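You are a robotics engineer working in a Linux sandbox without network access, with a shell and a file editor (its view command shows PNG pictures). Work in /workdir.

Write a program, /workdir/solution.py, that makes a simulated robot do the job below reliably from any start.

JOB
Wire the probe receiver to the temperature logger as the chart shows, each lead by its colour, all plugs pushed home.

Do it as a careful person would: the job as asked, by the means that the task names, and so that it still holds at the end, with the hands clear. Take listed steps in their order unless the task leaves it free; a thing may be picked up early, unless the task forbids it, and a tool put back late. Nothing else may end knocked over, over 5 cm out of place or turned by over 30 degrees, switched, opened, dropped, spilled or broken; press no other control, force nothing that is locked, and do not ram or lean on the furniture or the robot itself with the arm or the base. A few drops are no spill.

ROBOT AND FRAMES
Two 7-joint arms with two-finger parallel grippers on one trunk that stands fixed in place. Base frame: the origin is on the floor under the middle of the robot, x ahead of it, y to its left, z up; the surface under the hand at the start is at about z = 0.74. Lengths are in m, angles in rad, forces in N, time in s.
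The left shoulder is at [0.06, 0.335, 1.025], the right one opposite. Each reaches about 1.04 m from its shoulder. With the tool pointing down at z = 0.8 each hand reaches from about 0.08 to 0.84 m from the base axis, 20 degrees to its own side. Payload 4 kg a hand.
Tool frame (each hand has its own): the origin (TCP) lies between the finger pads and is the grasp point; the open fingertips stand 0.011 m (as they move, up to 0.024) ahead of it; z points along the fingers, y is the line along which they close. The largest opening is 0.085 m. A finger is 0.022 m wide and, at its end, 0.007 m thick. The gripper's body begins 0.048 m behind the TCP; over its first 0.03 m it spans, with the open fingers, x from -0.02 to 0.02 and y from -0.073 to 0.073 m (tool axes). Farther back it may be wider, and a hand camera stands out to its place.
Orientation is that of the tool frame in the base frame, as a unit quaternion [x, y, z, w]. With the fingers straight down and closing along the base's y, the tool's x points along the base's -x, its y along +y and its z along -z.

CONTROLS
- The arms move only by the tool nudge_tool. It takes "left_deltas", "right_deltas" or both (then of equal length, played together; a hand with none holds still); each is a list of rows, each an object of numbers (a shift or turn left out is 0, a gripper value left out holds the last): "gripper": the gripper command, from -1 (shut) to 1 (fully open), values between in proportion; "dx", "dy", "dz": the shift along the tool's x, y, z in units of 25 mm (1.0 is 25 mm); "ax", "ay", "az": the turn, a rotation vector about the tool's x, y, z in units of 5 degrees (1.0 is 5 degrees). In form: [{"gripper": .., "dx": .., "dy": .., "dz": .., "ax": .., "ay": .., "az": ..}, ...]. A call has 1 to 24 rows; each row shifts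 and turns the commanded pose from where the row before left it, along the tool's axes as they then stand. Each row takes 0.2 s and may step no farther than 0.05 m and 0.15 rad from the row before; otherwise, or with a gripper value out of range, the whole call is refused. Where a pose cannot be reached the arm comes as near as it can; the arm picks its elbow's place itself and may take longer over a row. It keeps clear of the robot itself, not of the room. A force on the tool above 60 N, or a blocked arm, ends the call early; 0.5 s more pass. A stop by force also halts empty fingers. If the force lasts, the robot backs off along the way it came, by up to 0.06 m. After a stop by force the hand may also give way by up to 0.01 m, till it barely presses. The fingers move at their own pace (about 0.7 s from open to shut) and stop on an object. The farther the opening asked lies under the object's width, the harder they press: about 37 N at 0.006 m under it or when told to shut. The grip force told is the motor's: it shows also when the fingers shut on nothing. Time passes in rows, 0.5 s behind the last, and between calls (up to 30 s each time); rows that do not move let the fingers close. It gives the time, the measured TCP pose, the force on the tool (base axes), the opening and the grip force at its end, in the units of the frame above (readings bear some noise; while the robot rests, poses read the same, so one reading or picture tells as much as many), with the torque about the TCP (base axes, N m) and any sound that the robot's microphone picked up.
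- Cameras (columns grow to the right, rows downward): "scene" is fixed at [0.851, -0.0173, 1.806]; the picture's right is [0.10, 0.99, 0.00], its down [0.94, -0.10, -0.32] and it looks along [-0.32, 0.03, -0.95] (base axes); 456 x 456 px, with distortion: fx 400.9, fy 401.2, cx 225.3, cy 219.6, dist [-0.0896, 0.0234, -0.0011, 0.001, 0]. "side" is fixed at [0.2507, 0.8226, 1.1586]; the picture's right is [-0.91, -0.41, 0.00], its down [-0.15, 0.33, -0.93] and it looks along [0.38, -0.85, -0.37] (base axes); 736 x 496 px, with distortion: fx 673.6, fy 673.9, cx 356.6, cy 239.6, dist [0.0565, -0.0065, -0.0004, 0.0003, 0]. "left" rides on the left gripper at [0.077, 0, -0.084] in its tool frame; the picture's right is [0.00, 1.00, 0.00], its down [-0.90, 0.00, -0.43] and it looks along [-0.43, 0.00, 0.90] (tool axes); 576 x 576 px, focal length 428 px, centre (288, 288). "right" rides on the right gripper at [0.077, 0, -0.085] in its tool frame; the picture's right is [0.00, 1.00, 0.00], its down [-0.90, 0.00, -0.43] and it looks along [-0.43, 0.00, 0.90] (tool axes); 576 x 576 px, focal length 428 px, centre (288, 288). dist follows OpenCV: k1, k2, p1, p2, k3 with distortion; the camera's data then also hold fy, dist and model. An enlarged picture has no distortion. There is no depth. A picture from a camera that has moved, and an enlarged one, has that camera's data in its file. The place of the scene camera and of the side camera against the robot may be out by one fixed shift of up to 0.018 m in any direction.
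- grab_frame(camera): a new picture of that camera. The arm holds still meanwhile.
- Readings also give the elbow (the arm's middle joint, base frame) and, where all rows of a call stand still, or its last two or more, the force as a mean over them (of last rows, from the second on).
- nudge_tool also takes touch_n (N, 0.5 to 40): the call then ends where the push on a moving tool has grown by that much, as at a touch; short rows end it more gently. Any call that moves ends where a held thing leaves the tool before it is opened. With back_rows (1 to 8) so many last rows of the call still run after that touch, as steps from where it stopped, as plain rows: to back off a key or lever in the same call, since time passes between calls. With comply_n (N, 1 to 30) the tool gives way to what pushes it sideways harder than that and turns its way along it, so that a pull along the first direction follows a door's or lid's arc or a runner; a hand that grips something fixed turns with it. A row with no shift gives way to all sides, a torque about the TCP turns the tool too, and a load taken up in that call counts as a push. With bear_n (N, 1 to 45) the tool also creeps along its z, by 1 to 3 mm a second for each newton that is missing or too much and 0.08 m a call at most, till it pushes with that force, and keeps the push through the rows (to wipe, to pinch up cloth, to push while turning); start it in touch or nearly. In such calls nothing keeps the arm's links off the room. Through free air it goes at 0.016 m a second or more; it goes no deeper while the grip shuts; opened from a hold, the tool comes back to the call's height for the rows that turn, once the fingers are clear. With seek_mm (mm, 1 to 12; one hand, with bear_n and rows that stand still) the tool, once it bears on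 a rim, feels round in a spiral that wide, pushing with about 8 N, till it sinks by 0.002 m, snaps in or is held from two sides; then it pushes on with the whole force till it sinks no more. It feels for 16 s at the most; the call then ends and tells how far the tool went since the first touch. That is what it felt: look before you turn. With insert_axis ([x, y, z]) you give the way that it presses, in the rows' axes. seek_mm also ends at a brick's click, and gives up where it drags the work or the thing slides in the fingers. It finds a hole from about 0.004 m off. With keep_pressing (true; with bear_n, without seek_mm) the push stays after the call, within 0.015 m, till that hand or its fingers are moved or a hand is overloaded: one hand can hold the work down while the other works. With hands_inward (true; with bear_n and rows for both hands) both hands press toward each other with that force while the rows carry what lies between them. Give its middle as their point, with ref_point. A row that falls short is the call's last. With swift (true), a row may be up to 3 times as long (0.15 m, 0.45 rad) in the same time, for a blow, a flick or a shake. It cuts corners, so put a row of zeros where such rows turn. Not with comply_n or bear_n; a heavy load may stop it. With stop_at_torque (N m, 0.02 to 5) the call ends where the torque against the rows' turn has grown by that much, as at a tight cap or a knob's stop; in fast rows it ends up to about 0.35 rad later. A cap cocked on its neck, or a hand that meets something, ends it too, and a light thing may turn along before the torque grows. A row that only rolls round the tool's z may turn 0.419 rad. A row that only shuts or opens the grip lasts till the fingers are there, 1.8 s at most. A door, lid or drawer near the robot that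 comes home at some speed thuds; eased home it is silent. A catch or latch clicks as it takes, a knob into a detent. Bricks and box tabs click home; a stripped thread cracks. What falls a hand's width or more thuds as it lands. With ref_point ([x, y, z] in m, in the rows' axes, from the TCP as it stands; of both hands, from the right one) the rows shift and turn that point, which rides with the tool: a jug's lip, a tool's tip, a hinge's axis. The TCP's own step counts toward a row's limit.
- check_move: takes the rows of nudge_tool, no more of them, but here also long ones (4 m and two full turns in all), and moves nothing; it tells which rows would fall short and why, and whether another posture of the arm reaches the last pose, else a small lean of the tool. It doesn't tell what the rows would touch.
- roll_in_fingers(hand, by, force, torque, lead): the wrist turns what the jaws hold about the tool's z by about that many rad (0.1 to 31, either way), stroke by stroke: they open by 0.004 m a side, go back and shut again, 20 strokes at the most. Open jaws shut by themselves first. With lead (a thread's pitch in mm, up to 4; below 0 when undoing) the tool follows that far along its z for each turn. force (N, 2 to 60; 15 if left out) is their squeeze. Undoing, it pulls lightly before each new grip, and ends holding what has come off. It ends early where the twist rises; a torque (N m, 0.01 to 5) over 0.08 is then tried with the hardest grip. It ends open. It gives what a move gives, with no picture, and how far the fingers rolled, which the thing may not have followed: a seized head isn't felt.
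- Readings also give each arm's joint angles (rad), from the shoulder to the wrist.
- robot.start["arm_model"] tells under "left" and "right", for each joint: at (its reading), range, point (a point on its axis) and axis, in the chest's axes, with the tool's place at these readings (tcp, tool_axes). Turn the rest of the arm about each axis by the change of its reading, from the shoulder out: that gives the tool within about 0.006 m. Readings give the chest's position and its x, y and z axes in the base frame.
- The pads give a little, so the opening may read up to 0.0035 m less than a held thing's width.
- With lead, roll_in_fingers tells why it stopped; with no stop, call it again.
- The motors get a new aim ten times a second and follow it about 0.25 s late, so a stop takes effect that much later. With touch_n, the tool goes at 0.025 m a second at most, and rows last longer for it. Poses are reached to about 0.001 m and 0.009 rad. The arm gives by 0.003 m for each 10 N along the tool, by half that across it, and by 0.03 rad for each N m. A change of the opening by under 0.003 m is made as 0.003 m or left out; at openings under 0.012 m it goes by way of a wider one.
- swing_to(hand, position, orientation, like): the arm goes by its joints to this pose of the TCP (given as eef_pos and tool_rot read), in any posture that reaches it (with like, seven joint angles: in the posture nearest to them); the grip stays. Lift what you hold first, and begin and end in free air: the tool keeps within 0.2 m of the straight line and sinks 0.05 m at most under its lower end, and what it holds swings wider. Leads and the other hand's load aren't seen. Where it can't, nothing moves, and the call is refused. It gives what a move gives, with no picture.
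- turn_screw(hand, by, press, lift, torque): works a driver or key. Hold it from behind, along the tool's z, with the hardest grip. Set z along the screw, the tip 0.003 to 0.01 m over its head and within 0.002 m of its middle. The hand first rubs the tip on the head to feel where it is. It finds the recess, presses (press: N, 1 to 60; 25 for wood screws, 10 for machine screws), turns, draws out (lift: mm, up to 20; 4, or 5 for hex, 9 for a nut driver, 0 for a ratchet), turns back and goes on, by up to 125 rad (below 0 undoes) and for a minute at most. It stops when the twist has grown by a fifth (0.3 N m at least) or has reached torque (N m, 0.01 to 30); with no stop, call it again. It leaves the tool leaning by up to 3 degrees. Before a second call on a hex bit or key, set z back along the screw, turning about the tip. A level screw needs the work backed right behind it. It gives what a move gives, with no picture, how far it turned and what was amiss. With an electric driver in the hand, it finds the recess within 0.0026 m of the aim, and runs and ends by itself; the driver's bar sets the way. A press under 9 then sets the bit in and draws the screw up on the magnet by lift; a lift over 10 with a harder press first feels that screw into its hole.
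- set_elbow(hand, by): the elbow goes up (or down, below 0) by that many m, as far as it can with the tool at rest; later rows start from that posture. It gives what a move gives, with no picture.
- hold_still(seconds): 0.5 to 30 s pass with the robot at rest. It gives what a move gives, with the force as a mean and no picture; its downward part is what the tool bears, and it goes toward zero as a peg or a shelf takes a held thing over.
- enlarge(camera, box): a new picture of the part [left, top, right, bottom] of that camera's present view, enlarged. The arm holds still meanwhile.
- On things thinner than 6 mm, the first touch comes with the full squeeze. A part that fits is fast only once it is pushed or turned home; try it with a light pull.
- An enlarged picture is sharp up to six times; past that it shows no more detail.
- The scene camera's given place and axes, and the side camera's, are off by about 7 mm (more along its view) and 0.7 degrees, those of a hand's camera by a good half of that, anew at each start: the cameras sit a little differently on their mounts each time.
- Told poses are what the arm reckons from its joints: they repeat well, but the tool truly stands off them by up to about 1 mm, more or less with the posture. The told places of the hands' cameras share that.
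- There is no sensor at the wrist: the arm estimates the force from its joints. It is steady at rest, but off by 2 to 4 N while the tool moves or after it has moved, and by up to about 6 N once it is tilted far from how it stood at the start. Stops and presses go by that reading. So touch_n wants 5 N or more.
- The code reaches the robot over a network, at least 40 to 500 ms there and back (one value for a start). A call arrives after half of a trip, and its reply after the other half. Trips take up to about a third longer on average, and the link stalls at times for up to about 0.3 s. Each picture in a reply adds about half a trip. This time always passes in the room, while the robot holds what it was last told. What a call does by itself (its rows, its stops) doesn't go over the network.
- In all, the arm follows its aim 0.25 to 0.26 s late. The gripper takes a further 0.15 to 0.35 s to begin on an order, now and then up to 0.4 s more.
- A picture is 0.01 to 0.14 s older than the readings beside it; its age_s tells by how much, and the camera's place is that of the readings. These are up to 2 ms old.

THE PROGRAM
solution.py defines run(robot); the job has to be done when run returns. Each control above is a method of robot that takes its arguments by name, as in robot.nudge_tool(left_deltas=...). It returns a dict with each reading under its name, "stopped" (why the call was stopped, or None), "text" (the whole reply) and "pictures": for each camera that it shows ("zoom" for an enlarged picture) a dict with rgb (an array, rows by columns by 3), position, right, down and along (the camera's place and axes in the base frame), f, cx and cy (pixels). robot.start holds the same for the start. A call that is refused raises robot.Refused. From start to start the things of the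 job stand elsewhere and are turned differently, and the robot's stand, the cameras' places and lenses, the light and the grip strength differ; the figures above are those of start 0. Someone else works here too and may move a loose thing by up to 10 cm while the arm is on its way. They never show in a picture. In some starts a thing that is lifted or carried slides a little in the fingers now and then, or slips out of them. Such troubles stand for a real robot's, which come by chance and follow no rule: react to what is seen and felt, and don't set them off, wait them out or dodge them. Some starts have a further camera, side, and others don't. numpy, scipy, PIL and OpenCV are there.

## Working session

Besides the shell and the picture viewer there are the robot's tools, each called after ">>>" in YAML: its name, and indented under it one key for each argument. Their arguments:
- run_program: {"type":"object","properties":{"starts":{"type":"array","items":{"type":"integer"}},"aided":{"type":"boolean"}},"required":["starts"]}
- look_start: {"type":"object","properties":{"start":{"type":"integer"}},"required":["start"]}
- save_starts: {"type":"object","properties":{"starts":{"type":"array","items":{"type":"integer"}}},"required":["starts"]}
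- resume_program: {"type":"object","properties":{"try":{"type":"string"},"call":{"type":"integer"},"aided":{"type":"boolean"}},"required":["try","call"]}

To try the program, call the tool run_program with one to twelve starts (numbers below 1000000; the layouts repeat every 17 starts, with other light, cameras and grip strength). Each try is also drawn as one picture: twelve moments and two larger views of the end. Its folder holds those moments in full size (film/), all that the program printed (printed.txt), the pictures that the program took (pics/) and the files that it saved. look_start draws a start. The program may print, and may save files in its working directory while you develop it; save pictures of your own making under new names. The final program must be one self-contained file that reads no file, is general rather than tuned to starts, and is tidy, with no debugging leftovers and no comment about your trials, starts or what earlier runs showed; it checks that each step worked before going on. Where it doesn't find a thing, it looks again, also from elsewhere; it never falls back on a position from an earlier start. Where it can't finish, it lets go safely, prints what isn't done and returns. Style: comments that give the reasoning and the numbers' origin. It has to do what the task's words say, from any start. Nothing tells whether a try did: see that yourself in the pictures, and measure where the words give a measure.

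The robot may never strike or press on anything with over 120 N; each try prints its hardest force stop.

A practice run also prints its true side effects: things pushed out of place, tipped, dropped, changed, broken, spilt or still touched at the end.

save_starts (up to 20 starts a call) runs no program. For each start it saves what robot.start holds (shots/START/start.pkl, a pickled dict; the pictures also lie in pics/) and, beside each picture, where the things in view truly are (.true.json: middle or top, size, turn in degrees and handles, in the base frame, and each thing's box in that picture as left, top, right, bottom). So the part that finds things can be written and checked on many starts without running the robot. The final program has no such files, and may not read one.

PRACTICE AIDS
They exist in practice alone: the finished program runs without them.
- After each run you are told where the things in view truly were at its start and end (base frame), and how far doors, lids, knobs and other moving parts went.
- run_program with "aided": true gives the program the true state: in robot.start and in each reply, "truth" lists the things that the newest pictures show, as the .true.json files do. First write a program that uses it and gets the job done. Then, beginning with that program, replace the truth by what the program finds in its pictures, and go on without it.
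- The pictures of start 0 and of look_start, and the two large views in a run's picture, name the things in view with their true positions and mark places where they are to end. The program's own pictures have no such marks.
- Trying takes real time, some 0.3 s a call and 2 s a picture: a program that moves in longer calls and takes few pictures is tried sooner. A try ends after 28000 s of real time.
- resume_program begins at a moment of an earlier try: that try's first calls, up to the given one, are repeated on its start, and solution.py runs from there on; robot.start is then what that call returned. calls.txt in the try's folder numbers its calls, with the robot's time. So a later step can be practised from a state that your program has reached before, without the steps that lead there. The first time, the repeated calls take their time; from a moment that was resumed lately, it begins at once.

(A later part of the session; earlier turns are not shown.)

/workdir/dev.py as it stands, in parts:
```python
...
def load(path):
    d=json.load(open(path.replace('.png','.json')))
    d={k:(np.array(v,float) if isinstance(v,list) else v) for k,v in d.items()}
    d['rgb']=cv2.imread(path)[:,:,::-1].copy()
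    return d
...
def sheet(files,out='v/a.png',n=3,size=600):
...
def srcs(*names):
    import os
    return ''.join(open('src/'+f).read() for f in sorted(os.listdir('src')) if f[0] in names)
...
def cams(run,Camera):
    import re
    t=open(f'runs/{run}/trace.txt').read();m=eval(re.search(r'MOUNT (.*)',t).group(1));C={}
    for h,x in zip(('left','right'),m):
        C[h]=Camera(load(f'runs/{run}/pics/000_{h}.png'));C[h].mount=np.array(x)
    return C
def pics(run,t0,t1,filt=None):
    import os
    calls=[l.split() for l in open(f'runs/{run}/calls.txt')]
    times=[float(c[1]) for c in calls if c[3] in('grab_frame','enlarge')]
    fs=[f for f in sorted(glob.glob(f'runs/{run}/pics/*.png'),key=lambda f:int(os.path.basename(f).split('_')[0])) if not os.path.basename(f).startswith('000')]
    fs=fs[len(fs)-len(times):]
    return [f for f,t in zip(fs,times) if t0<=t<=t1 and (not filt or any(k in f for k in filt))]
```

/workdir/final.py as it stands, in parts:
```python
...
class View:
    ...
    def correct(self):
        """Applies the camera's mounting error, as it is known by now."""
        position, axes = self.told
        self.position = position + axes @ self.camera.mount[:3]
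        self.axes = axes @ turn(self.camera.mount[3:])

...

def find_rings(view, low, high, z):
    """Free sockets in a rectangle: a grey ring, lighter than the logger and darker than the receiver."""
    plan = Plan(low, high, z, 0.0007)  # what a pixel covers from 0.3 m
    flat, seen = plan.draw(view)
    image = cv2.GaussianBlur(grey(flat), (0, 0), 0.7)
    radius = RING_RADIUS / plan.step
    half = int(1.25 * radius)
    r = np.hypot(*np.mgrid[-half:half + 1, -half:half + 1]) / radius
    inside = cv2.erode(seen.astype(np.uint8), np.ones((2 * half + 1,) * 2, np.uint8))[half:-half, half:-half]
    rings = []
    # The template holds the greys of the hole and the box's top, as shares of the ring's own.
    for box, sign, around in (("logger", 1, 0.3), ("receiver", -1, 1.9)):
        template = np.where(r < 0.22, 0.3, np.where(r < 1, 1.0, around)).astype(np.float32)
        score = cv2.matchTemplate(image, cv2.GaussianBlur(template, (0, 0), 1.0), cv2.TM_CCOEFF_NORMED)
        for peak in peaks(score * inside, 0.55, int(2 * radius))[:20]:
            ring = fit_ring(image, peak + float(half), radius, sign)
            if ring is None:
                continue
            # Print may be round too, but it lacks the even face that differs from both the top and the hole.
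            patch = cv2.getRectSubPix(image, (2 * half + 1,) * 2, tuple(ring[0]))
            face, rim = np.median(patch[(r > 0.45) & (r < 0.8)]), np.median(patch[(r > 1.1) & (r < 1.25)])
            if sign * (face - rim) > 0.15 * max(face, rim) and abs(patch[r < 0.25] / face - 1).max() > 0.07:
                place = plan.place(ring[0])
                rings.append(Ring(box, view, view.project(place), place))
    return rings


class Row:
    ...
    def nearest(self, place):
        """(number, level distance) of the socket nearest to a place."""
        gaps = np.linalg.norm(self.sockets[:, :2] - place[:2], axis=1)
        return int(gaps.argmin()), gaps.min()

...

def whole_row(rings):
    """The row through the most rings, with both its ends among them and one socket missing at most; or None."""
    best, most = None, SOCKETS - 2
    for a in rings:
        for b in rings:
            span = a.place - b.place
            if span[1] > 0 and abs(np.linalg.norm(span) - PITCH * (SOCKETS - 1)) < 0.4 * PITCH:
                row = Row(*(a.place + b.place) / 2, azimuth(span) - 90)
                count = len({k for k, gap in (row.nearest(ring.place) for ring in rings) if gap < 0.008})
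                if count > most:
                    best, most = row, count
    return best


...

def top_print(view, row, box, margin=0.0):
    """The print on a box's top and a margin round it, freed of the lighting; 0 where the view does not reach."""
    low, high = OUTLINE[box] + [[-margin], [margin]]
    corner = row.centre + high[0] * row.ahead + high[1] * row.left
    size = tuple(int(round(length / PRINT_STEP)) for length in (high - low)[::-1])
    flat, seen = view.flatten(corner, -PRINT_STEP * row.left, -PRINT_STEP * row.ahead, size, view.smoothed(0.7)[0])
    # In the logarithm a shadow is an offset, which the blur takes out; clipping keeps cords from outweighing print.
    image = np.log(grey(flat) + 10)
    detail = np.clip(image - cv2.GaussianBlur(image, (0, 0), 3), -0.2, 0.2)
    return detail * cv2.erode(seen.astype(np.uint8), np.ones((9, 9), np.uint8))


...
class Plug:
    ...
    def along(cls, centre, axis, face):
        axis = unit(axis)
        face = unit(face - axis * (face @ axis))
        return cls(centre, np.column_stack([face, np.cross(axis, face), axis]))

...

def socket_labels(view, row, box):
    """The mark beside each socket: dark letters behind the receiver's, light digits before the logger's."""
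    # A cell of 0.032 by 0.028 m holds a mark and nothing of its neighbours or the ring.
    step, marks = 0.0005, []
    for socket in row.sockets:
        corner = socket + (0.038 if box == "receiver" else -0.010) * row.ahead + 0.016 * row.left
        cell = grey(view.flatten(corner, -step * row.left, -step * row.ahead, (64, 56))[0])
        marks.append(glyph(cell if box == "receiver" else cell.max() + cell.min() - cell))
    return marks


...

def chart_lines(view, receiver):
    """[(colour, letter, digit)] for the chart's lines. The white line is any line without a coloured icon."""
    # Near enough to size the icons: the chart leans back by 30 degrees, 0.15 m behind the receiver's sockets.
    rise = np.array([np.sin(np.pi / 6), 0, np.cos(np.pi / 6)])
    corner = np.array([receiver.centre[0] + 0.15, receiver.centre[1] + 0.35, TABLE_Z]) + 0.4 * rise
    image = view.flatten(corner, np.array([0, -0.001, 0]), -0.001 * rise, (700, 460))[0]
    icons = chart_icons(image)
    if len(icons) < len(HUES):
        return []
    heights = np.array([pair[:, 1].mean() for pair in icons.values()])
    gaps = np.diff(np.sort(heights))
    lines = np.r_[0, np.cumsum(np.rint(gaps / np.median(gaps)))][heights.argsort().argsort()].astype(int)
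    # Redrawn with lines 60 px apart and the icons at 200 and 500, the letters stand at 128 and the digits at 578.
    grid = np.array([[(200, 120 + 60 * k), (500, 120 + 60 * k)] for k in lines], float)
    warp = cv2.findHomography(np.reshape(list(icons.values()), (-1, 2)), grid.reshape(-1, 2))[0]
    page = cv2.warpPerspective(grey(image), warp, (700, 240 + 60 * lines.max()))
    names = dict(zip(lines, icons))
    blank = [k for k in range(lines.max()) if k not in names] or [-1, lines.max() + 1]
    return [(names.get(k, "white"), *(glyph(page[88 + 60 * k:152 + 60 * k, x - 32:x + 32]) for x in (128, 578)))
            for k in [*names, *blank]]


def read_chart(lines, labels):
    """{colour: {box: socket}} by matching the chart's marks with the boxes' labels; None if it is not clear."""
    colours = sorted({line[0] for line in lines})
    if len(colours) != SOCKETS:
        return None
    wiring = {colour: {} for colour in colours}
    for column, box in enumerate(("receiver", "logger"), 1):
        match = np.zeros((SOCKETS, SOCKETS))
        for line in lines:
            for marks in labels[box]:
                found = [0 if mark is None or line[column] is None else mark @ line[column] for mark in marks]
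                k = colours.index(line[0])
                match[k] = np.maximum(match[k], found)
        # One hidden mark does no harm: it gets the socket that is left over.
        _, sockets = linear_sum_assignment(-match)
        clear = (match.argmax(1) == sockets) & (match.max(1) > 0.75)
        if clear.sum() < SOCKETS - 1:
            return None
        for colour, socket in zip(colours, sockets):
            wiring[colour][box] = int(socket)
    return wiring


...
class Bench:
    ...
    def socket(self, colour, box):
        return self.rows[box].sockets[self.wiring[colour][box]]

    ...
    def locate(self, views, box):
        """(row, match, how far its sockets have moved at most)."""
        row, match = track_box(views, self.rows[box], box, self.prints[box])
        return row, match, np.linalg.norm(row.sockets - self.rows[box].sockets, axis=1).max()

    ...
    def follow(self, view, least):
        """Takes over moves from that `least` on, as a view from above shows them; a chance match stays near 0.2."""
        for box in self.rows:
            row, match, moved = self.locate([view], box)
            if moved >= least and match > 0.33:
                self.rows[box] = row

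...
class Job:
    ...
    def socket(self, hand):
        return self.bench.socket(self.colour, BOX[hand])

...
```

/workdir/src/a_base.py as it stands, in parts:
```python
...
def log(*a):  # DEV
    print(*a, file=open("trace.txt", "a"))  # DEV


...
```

View /workdir/runs/044_start590866/film.png

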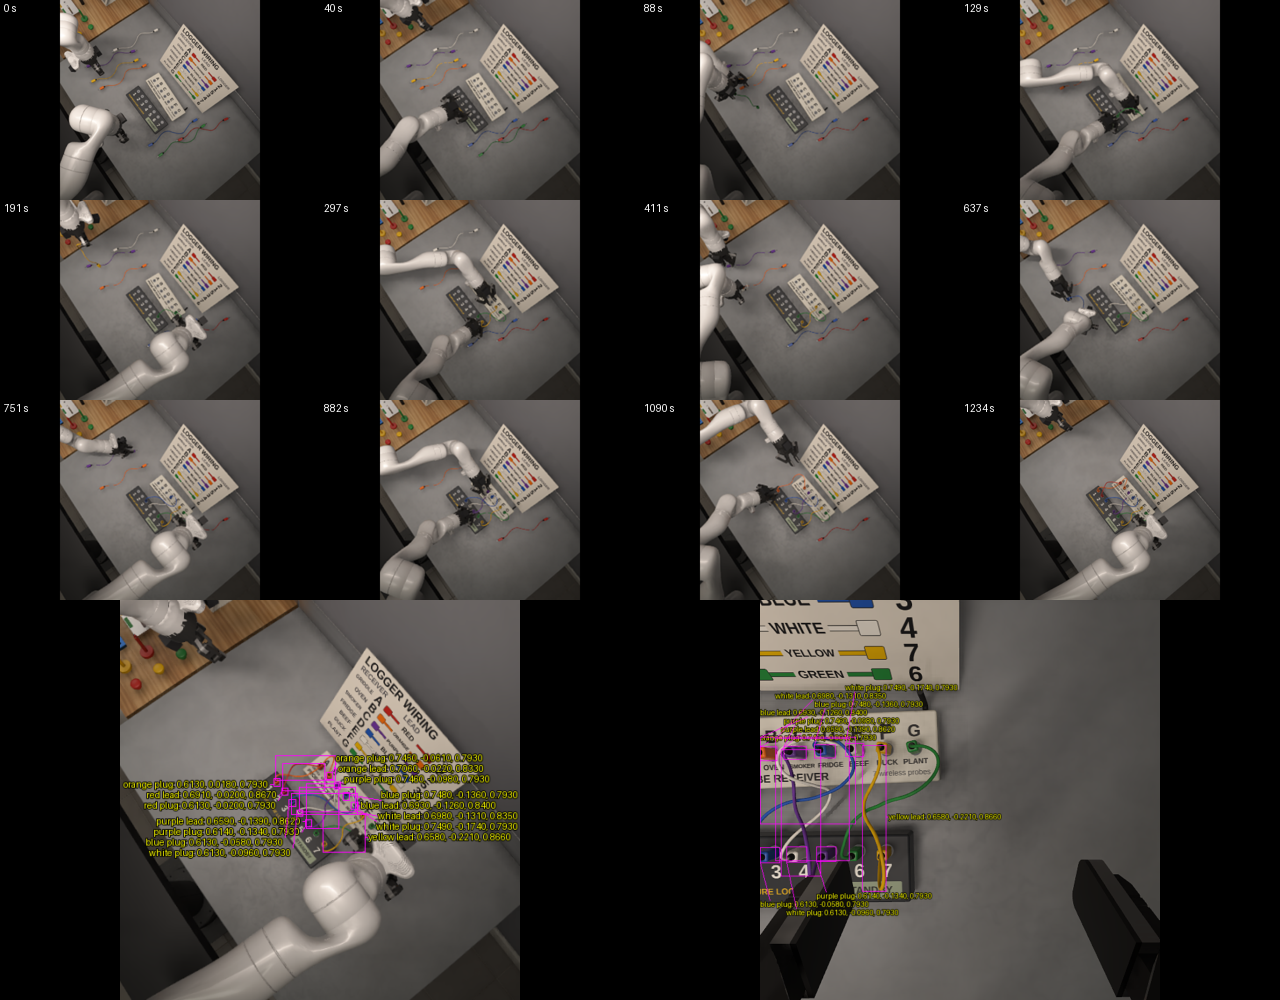

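```bash
cd /workdir && awk '$2>415 && $2<640 {printf "%s:%s:%s ", $1, $2, substr($4,1,3)}' runs/044_start590866/calls.txt; python - <<'P'
from dev import *
fs=pics('044_start590866',425,575)
print(len(fs))
sheet(fs[:20],n=5,size=320)
sheet(fs[20:40],out='v/b.png',n=5,size=320)
P
```

```text
220:417.1:nud 221:423.2:nud 222:425.8:nud 223:425.9:enl 224:426.8:enl 225:429.2:nud 226:429.3:enl 227:429.8:che 228:431.3:nud 229:432.8:nud 230:434.2:nud 231:434.2:enl 232:437.4:nud 233:440.1:nud 234:440.1:enl 235:443.9:nud 236:444.0:enl 237:447.0:nud 238:447.1:enl 239:447.3:enl 240:447.4:enl 241:447.7:enl 242:449.7:nud 243:451.9:nud 244:453.5:nud 245:454.9:nud 246:455.0:enl 247:456.6:nud 248:461.4:nud 249:463.2:nud 250:465.4:nud 251:467.0:nud 252:468.6:nud 253:470.1:nud 254:471.7:nud 255:472.5:nud 256:474.1:nud 257:475.7:nud 258:477.9:nud 259:478.0:enl 260:479.9:nud 261:482.2:nud 262:483.8:nud 263:485.4:nud 264:487.0:nud 265:488.6:nud 266:490.7:nud 267:492.3:nud 268:494.4:nud 269:495.2:nud 270:496.8:nud 271:498.2:nud 272:499.6:nud 273:499.6:enl 274:501.3:nud 275:502.5:nud 276:504.1:nud 277:505.6:nud 278:507.2:nud 279:508.8:nud 280:510.9:nud 281:512.5:nud 282:514.6:nud 283:515.4:nud 284:517.0:nud 285:518.6:nud 286:520.0:nud 287:520.1:enl 288:521.8:nud 289:523.0:nud 290:524.6:nud 291:526.2:nud 292:527.8:nud 293:529.4:nud 294:530.7:nud 295:531.5:nud 296:533.1:nud 297:534.7:nud 298:536.1:nud 299:536.2:enl 300:537.8:nud 301:539.0:nud 302:540.6:nud 303:542.2:nud 304:543.8:nud 305:545.4:nud 306:547.5:nud 307:548.3:nud 308:549.9:nud 309:551.5:nud 310:553.0:nud 311:557.5:nud 312:558.9:nud 313:560.5:nud 314:562.1:nud 315:563.7:nud 316:564.5:nud 317:566.1:nud 318:567.3:nud 319:568.6:nud 320:568.8:enl 321:571.2:nud 322:572.8:nud 323:575.5:nud 324:580.1:nud 325:580.2:gra 326:580.4:gra 327:584.4:nud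 328:584.5:gra 329:588.5:nud 330:593.7:nud 331:593.8:enl 332:596.5:nud 333:598.3:nud 334:599.7:nud 335:602.3:nud 336:606.3:nud 337:611.9:nud 338:613.3:nud 339:617.5:nud 340:622.9:nud 341:625.7:nud 342:625.8:enl 343:626.3:enl 344:627.9:nud 345:628.0:enl 346:628.6:che 347:630.5:nud 348:631.7:nud 349:632.9:nud 350:633.0:enl 351:637.4:nud 352:638.8:nud 16Traceback (most recent call last):
  File "<stdin>", line 5, in <module>
  File "/workdir/dev.py", line 27, in sheet
    cv2.imwrite(out,np.vstack([np.hstack(ims[i:i+n]) for i in range(0,len(ims),n)]))
                    ~~~~~~~~~^^^^^^^^^^^^^^^^^^^^^^^^^^^^^^^^^^^^^^^^^^^^^^^^^^^^^^
    return _nx.concatenate(arrs, 0, dtype=dtype, casting=casting)
           ~~~~~~~~~~~~~~~^^^^^^^^^^^^^^^^^^^^^^^^^^^^^^^^^^^^^^^
ValueError: need at least one array to concatenate
```

View /workdir/v/a.png

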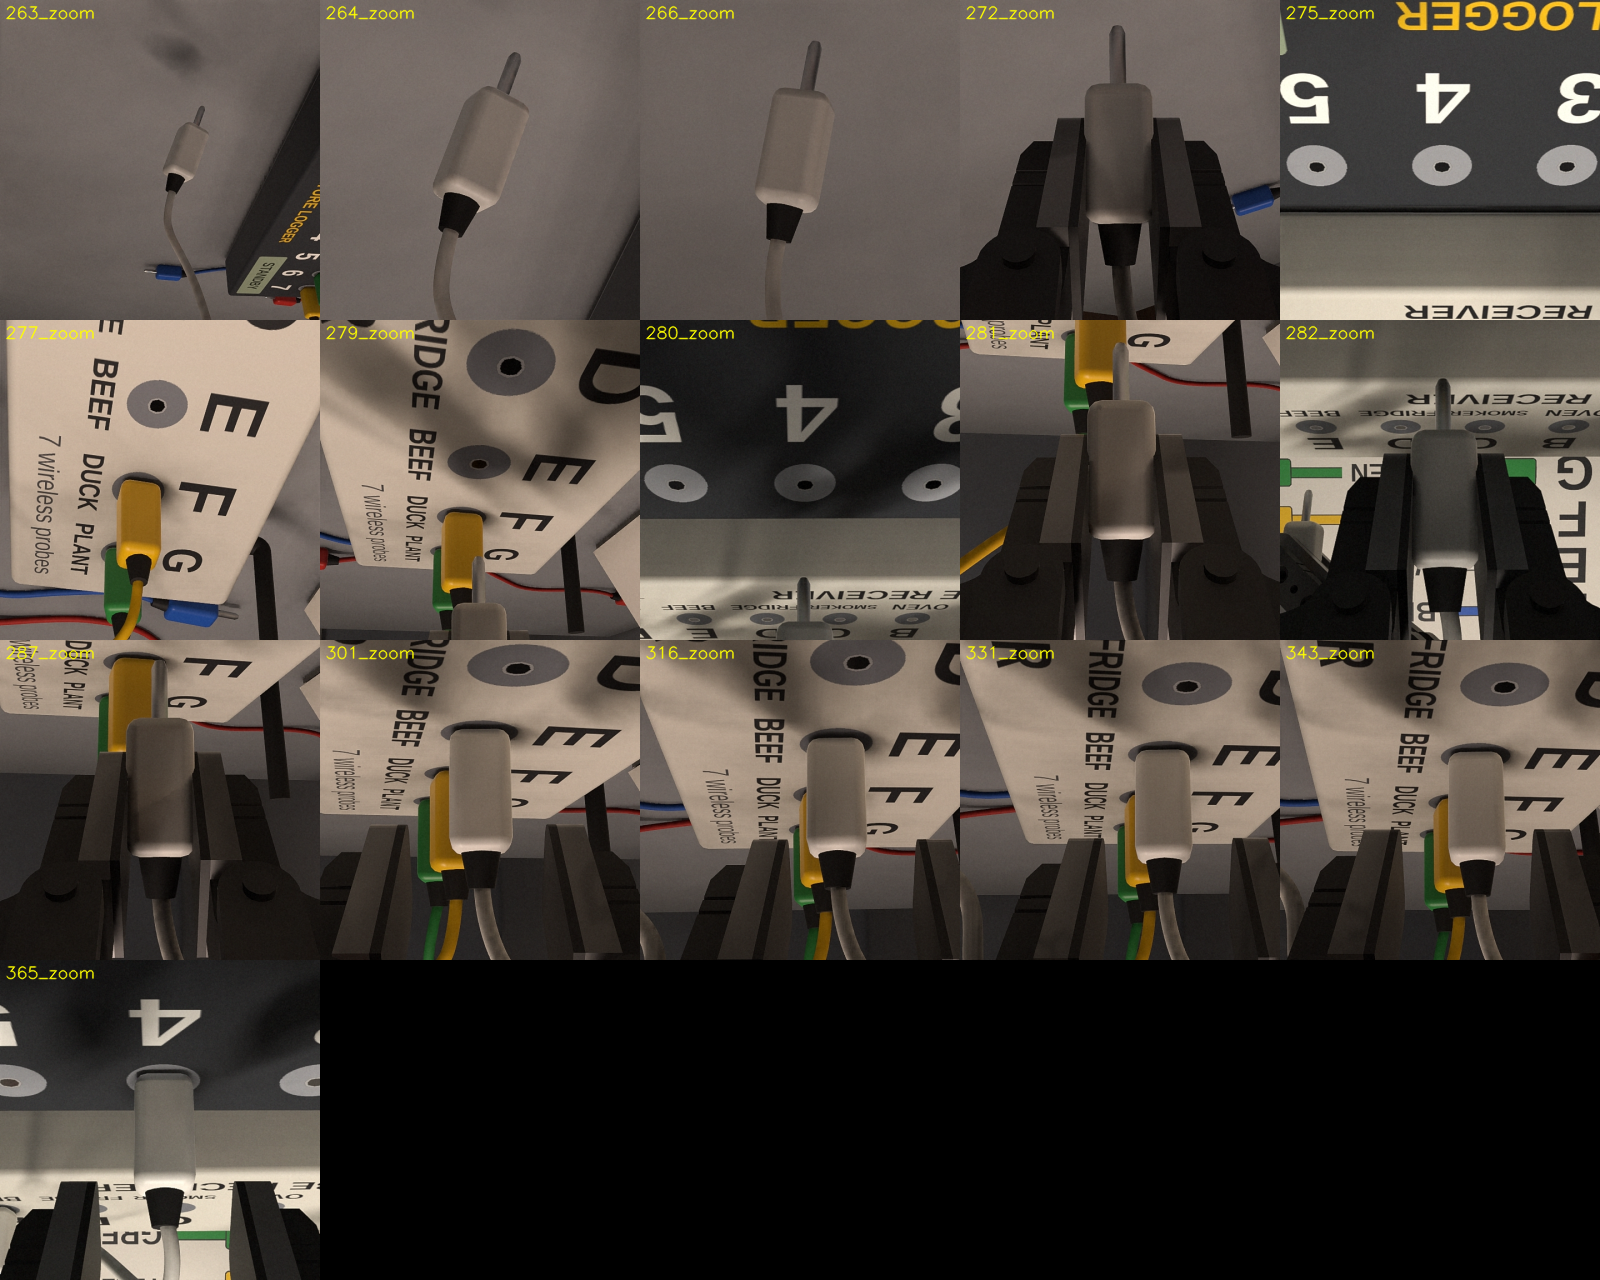

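```bash
cd /workdir && cat > rebuild.py <<'P'
# rebuilds the survey of a run from its saved pictures
import glob,os,pickle,numpy as np
from dev import *
G={}
def boot():
    exec(srcs(*'abdelmn').replace('file=open("trace.txt", "a")','file=open("/dev/null","w")'),G)
    return G
def files(run):
    return [f for f in sorted(glob.glob(f'runs/{run}/pics/*.png'),key=lambda f:int(os.path.basename(f).split('_')[0])) if not os.path.basename(f).startswith('000')]
def survey(run):
    g=G;C={h:g['Camera'](load(f'runs/{run}/pics/000_{h}.png')) for h in('left','right')}
    fs=[f for f in files(run) if not f.endswith(('scene.png','side.png'))][:9]
    V=[g['View'](load(f),C[f[:-4].split('_')[-1]]) for f in fs]
    z=0.781;rings=[r for v in V for r in g['find_rings'](v,(0.42,-0.35),(0.85,0.35),z)]
    rows={b:g['whole_row']([r for r in rings if r.box==b and r.view is V[0]]) for b in('receiver','logger')}
    rows=g['adjust'](rings,rows,list(C.values()))
    for v in V: v.correct()
    tops=[V[i] for i in(0,1,3,4)]
    lines=[l for v in V[6:8] for l in g['chart_lines'](v,rows['receiver'])]
    wiring=g['read_chart'](lines,{b:[g['socket_labels'](v,rows[b],b) for v in tops] for b in rows})
    prints={b:np.median([g['top_print'](v,rows[b],b) for v in tops],0) for b in rows}
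    return g['Bench'](rows,prints,wiring),C
P
cat > t23.py <<'P'
from rebuild import *
g=boot();run='044_start590866';B,C=survey(run)
print({b:(r.centre,r.yaw) for b,r in B.rows.items()})
P=lambda n,h:g['View'](load(glob.glob(f'runs/{run}/pics/{n}_*.png')[0]),C[h])
row=B.rows['receiver'];s=B.socket('white','receiver')
for n in(277,279,281,287,301,316,331,343):
    v=P(n,'left')
    rings=g['find_rings'](v,s[:2]-0.08,s[:2]+0.08,s[2])
    out=[(row.nearest(r.place)[0],((r.place-row.sockets[row.nearest(r.place)[0]])*1000).round(1)[:2]) for r in rings]
    print(n,'cam',((v.position-s)*1000).round(1),out)
    if n==279: s1=rings[np.argmin([np.linalg.norm(r.place-s) for r in rings])].place
    if n>300:
        p,gap=g['fit_seated'](v,s1,'white');print('    gap %.1f score %.2f'%(gap*1000,p.score),((p.centre-s1)*1000).round(1))
for f in pics(run,575,1234,['left.png']):
    v=g['View'](load(f),C['left'])
    r,m,d=B.locate([v],'receiver')
    if m>0.33: print(f[-12:],'match %.2f'%m,((r.centre-row.centre)*1000).round(0),'yaw %.1f'%(r.yaw-row.yaw))
P
python t23.py
```

```text
{'receiver': (array([ 0.7184, -0.0989,  0.7803]), np.float64(-4.1530896784826)), 'logger': (array([ 0.6134, -0.0954,  0.7806]), np.float64(0.6205927782923912))}
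277 cam [-18.  165.9 181.3] [(4, array([ 14.8, -15.7]))]
279 cam [-5.8 95.9 70.2] [(4, array([20.8,  4.3])), (4, array([ 15. , -17.3])), (5, array([ 18.5, -18.8])), (3, array([ 12. , -16.4]))]
281 cam [-5.9 96.1 70.3] []
287 cam [-5.9 94.4 56.9] []
301 cam [-13.3 125.   49.9] [(3, array([ 12.5, -18.7])), (5, array([18.6, 17.5]))]
    gap 11.9 score 0.31 [ 3.5  0.7 25.9]
316 cam [  1.5 113.2  63.5] []
    gap 8.0 score 0.45 [-1.8 -0.4 22. ]
331 cam [  0.9 113.8  59.4] [(4, array([27.5,  7.1])), (5, array([32.5,  6. ]))]
    gap 13.2 score 0.54 [-1.4 -0.7 27.2]
343 cam [ -4.7 116.6  64.2] [(4, array([26.3,  6.6]))]
    gap 6.8 score 0.45 [ 0.4  0.7 20.8]
374_left.png match 0.69 [ 23. -28.   0.] yaw 6.0
587_left.png match 0.59 [ 30. -38.   0.] yaw 6.5
734_left.png match 0.50 [ 30. -37.   0.] yaw 6.5
```

```bash
cd /workdir && awk '$2>100 && $2<385 {printf "%s:%s:%s ", $1, $2, substr($4,1,3)}' runs/044_start590866/calls.txt; python - <<'P'
from dev import *
fs=pics('044_start590866',100,155)+pics('044_start590866',235,345)
print(len(fs))
sheet(fs[:30],n=6,size=270)
P
```

```text
49:101.4:nud 50:104.6:nud 51:104.7:enl 52:107.8:nud 53:107.9:enl 54:110.7:nud 55:110.8:enl 56:111.0:enl 57:111.1:enl 58:111.5:enl 59:113.5:nud 60:115.7:nud 61:117.2:nud 62:118.6:nud 63:118.7:enl 64:120.3:nud 65:129.3:nud 66:131.1:nud 67:133.3:nud 68:134.9:nud 69:136.5:nud 70:138.1:nud 71:138.9:nud 72:140.4:nud 73:142.1:nud 74:143.4:nud 75:143.5:enl 76:148.3:nud 77:149.9:nud 78:151.5:nud 79:153.1:nud 80:154.7:nud 81:155.5:nud 82:157.1:nud 83:158.3:nud 84:159.7:nud 85:159.8:enl 86:162.2:nud 87:163.8:nud 88:167.5:nud 89:172.1:nud 90:172.2:gra 91:172.3:gra 92:179.3:nud 93:179.4:enl 94:181.6:nud 95:183.2:nud 96:184.6:nud 97:186.6:nud 98:186.7:enl 99:190.9:nud 100:195.9:nud 101:197.1:nud 102:202.7:nud 103:205.0:nud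 104:210.4:nud 105:213.2:nud 106:213.3:enl 107:213.8:enl 108:215.5:nud 109:215.6:enl 110:216.1:che 111:217.8:nud 112:219.0:nud 113:220.4:nud 114:220.5:enl 115:226.6:nud 116:231.1:nud 117:231.2:enl 118:235.2:nud 119:235.3:enl 120:238.1:nud 121:238.2:enl 122:238.4:enl 123:238.5:enl 124:238.9:enl 125:240.9:nud 126:243.1:nud 127:244.9:nud 128:247.1:nud 129:248.6:nud 130:250.2:nud 131:251.0:nud 132:252.6:nud 133:254.2:nud 134:255.6:nud 135:255.7:enl 136:258.7:nud 137:260.1:nud 138:261.7:nud 139:263.2:nud 140:264.8:nud 141:266.4:nud 142:268.5:nud 143:270.1:nud 144:271.4:nud 145:272.2:nud 146:273.8:nud 147:275.4:nud 148:276.7:nud 149:276.8:enl 150:278.5:nud 151:279.9:nud 152:281.4:nud 153:283.0:nud 154:284.6:nud 155:286.2:nud 156:288.3:nud 157:289.9:nud 158:292.0:nud 159:292.8:nud 160:294.4:nud 161:296.0:nud 162:297.4:nud 163:297.4:enl 164:299.0:nud 165:300.4:nud 166:302.2:nud 167:303.6:nud 168:303.7:enl 169:305.6:nud 170:307.1:nud 171:309.0:nud 172:310.4:nud 173:315.0:nud 174:316.7:nud 175:318.3:nud 176:319.9:nud 177:320.7:nud 178:322.3:nud 179:323.9:nud 180:325.3:nud 181:325.4:enl 182:327.8:nud 183:329.5:nud 184:332.9:nud 185:338.0:nud 186:338.1:gra 187:338.2:gra 188:342.3:nud 189:342.4:gra 190:346.4:nud 191:351.3:nud 192:351.4:enl 193:353.7:nud 194:355.2:nud 195:356.4:nud 196:358.2:nud 197:362.3:nud 198:367.7:nud 199:368.9:nud 200:370.4:nud 201:375.8:nud 202:378.7:nud 203:384.1:nud 21
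```

View /workdir/v/a.png

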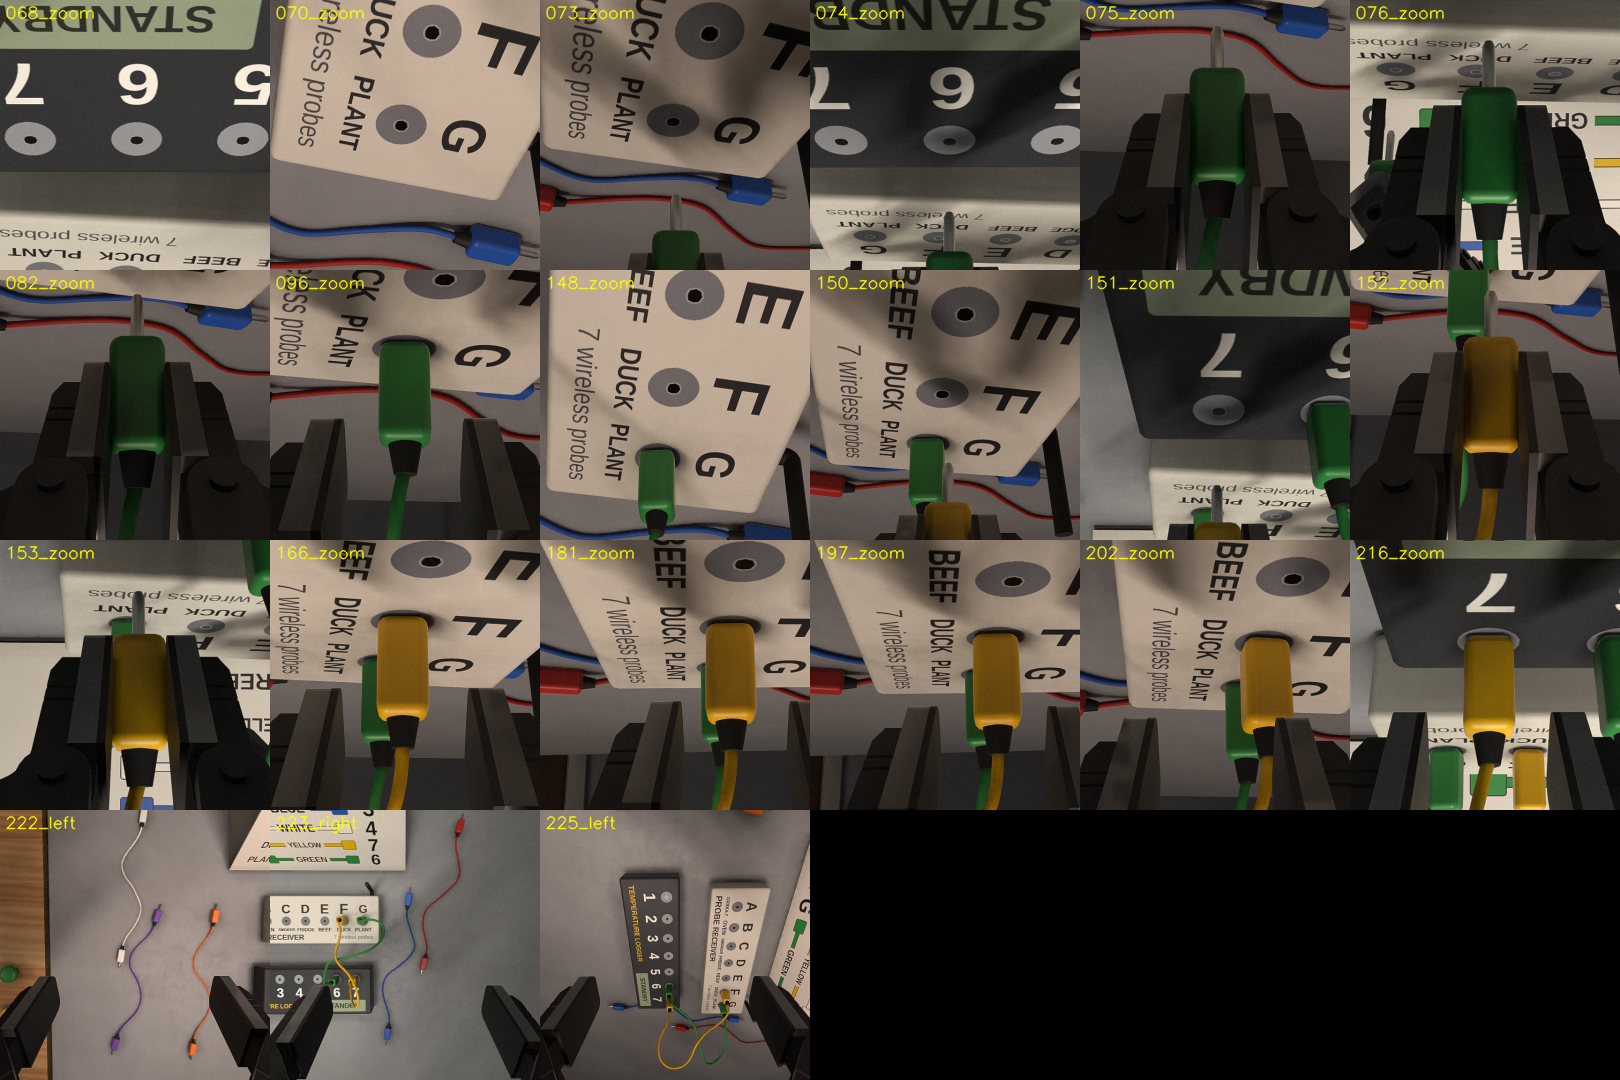

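```bash
cd /workdir && cat > t23.py <<'P'
from rebuild import *
g=boot();run='044_start590866';B,C=survey(run)
print([c.mount.round(4) for c in C.values()])
P=lambda n,h:g['View'](load(glob.glob(f'runs/{run}/pics/{n:03d}_*.png')[0]),C[h])
Row=g['Row'];row0=B.rows['receiver']
def show(n,colour,sight=False):
    v=P(n,'left');row=B.rows['receiver'];s=B.socket(colour,'receiver')
    rings=[r for r in g['find_rings'](v,s[:2]-0.06,s[:2]+0.06,s[2]) if r.box=='receiver']
    out=[(row.nearest(r.place)[0],((r.place-row.sockets[row.nearest(r.place)[0]])*1000).round(1)[:2]) for r in rings]
    print(n,colour,'cam',((v.position-s)*1000).round(1),'lean %.1f'%np.degrees(np.arccos(-v.axes[2,2])),out)
    if sight:
        for r in rings:
            if np.linalg.norm(r.place-s)<0.007: B.rows['receiver']=Row(*row.centre+r.place-s,row.yaw)
    else:
        p,gap=g['fit_seated'](v,s,colour);print('    gap %.1f score %.2f'%(gap*1000,p.score),((p.centre-s)*1000).round(1))
        # free in the level, on the box
        fits=[g['fit_plug']([v],g['Plug'].along(s+[dx,dy,0.014],-g['UP'],g['heading'](0)),colour,np.diag(1/np.array([0.006,0.006,0.0003])),np.diag(1/np.array([0.02,0.02,0.4])),(3,2.2)+g['FINE'],g['SEATED']) for dx in(0,0.005,0.01) for dy in(0,-0.005,-0.01,-0.015)]
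        p=max(fits,key=lambda p:p.score);print('    if home: score %.2f'%p.score,((p.centre-s)*1000).round(1))
for n in(70,73): show(n,'green',True)
show(96,'green')
for n in(148,150): show(n,'yellow',True)
for n in(166,181,197,202): show(n,'yellow')
B.follow(P(225,'left'),0.005);print(B.rows['receiver'].centre-row0.centre,B.rows['receiver'].yaw-row0.yaw)
for n in(277,279): show(n,'white',True)
for n in(301,316,331,343): show(n,'white')
P
python t23.py
```

```text
[array([-0.0015,  0.0046,  0.0086,  0.0062,  0.0073,  0.0015]), array([-0.001 , -0.0014,  0.0074,  0.0047,  0.0034, -0.0016])]
70 green cam [-34.8 180.1 199. ] lean 65.3 [(6, array([ 0.4, -2.2])), (5, array([ 0.3, -2. ])), (6, array([24.2, -3.7]))]
73 green cam [-21.8 111.6  90.9] lean 64.9 [(6, array([-0.5, -1.4])), (6, array([23.6, -2.9]))]
96 green cam [-24.6 141.9  69. ] lean 66.4 [(6, array([24.5, -1.7]))]
    gap 0.5 score 0.98 [ 0.1  0.9 14.5]
    if home: score 0.98 [ 0.4  0.4 14.3]
148 yellow cam [-18.6 195.4 198.9] lean 65.9 [(5, array([0.3, 1.7])), (6, array([24.1,  0.1]))]
150 yellow cam [-12.1 125.6  88.9] lean 66.1 [(4, array([-0.7, -1.9])), (6, array([-0.4, -3.7])), (6, array([23.5, -4.8]))]
166 yellow cam [-16.  155.4  65.1] lean 69.1 [(5, array([ 0.7, -4.8])), (4, array([ 0.5, -3.3]))]
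    gap 2.0 score 0.95 [-0.1  0.3 16. ]
    if home: score 0.85 [ 0.2 -3.7 14.3]
181 yellow cam [  1.9 132.7  59.1] lean 70.3 [(4, array([14.5, -5.9]))]
    gap -2.1 score 0.14 [-0.3  0.  11.9]
    if home: score 0.90 [17.2 -6.5 14.5]
197 yellow cam [ -2.5 132.7  59.8] lean 70.9 [(4, array([ 15. , -15.9])), (5, array([ 18.2, -17.4]))]
    gap -0.2 score 0.06 [-0.5  0.  13.8]
    if home: score 0.88 [ 17.5 -16.5  14.5]
202 yellow cam [-15.9 138.4  76.7] lean 66.5 [(4, array([ 15.4, -15.5]))]
    gap 2.2 score 0.07 [ 0.4  0.1 16.2]
    if home: score 0.75 [ 18.3 -16.   14.4]
[ 0.0119 -0.0141  0.    ] 4.5
277 white cam [-32.8 180.2 181.3] lean 74.7 [(4, array([-0.1, -1.5]))]
279 white cam [-20.6 111.7  70.2] lean 74.9 [(4, array([ 0.2, -1.5])), (3, array([ 0.2, -0.8]))]
301 white cam [-28.3 142.3  49.9] lean 74.3 [(3, array([ 0.6, -1.5]))]
    gap 1.7 score 0.93 [-0.1  1.1 15.7]
    if home: score 0.75 [ 0.5 -3.5 14.1]
316 white cam [-13.5 130.5  63.5] lean 69.3 []
    gap 2.2 score 0.39 [-0.6  0.1 16.2]
    if home: score 0.91 [10.5 -5.4 14.4]
331 white cam [-14.1 131.1  59.4] lean 71.0 [(3, array([ 12.7, -13.6])), (4, array([ 14.7, -14.6]))]
    gap 6.1 score 0.35 [ 0.1  0.4 20.1]
    if home: score 0.88 [ 14.  -14.2  14.5]
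343 white cam [-19.7 133.9  64.2] lean 68.6 [(3, array([ 11.5, -14.1]))]
    gap 2.2 score 0.37 [-0.1 -0.4 16.2]
    if home: score 0.85 [ 12.5 -14.9  14.5]
```

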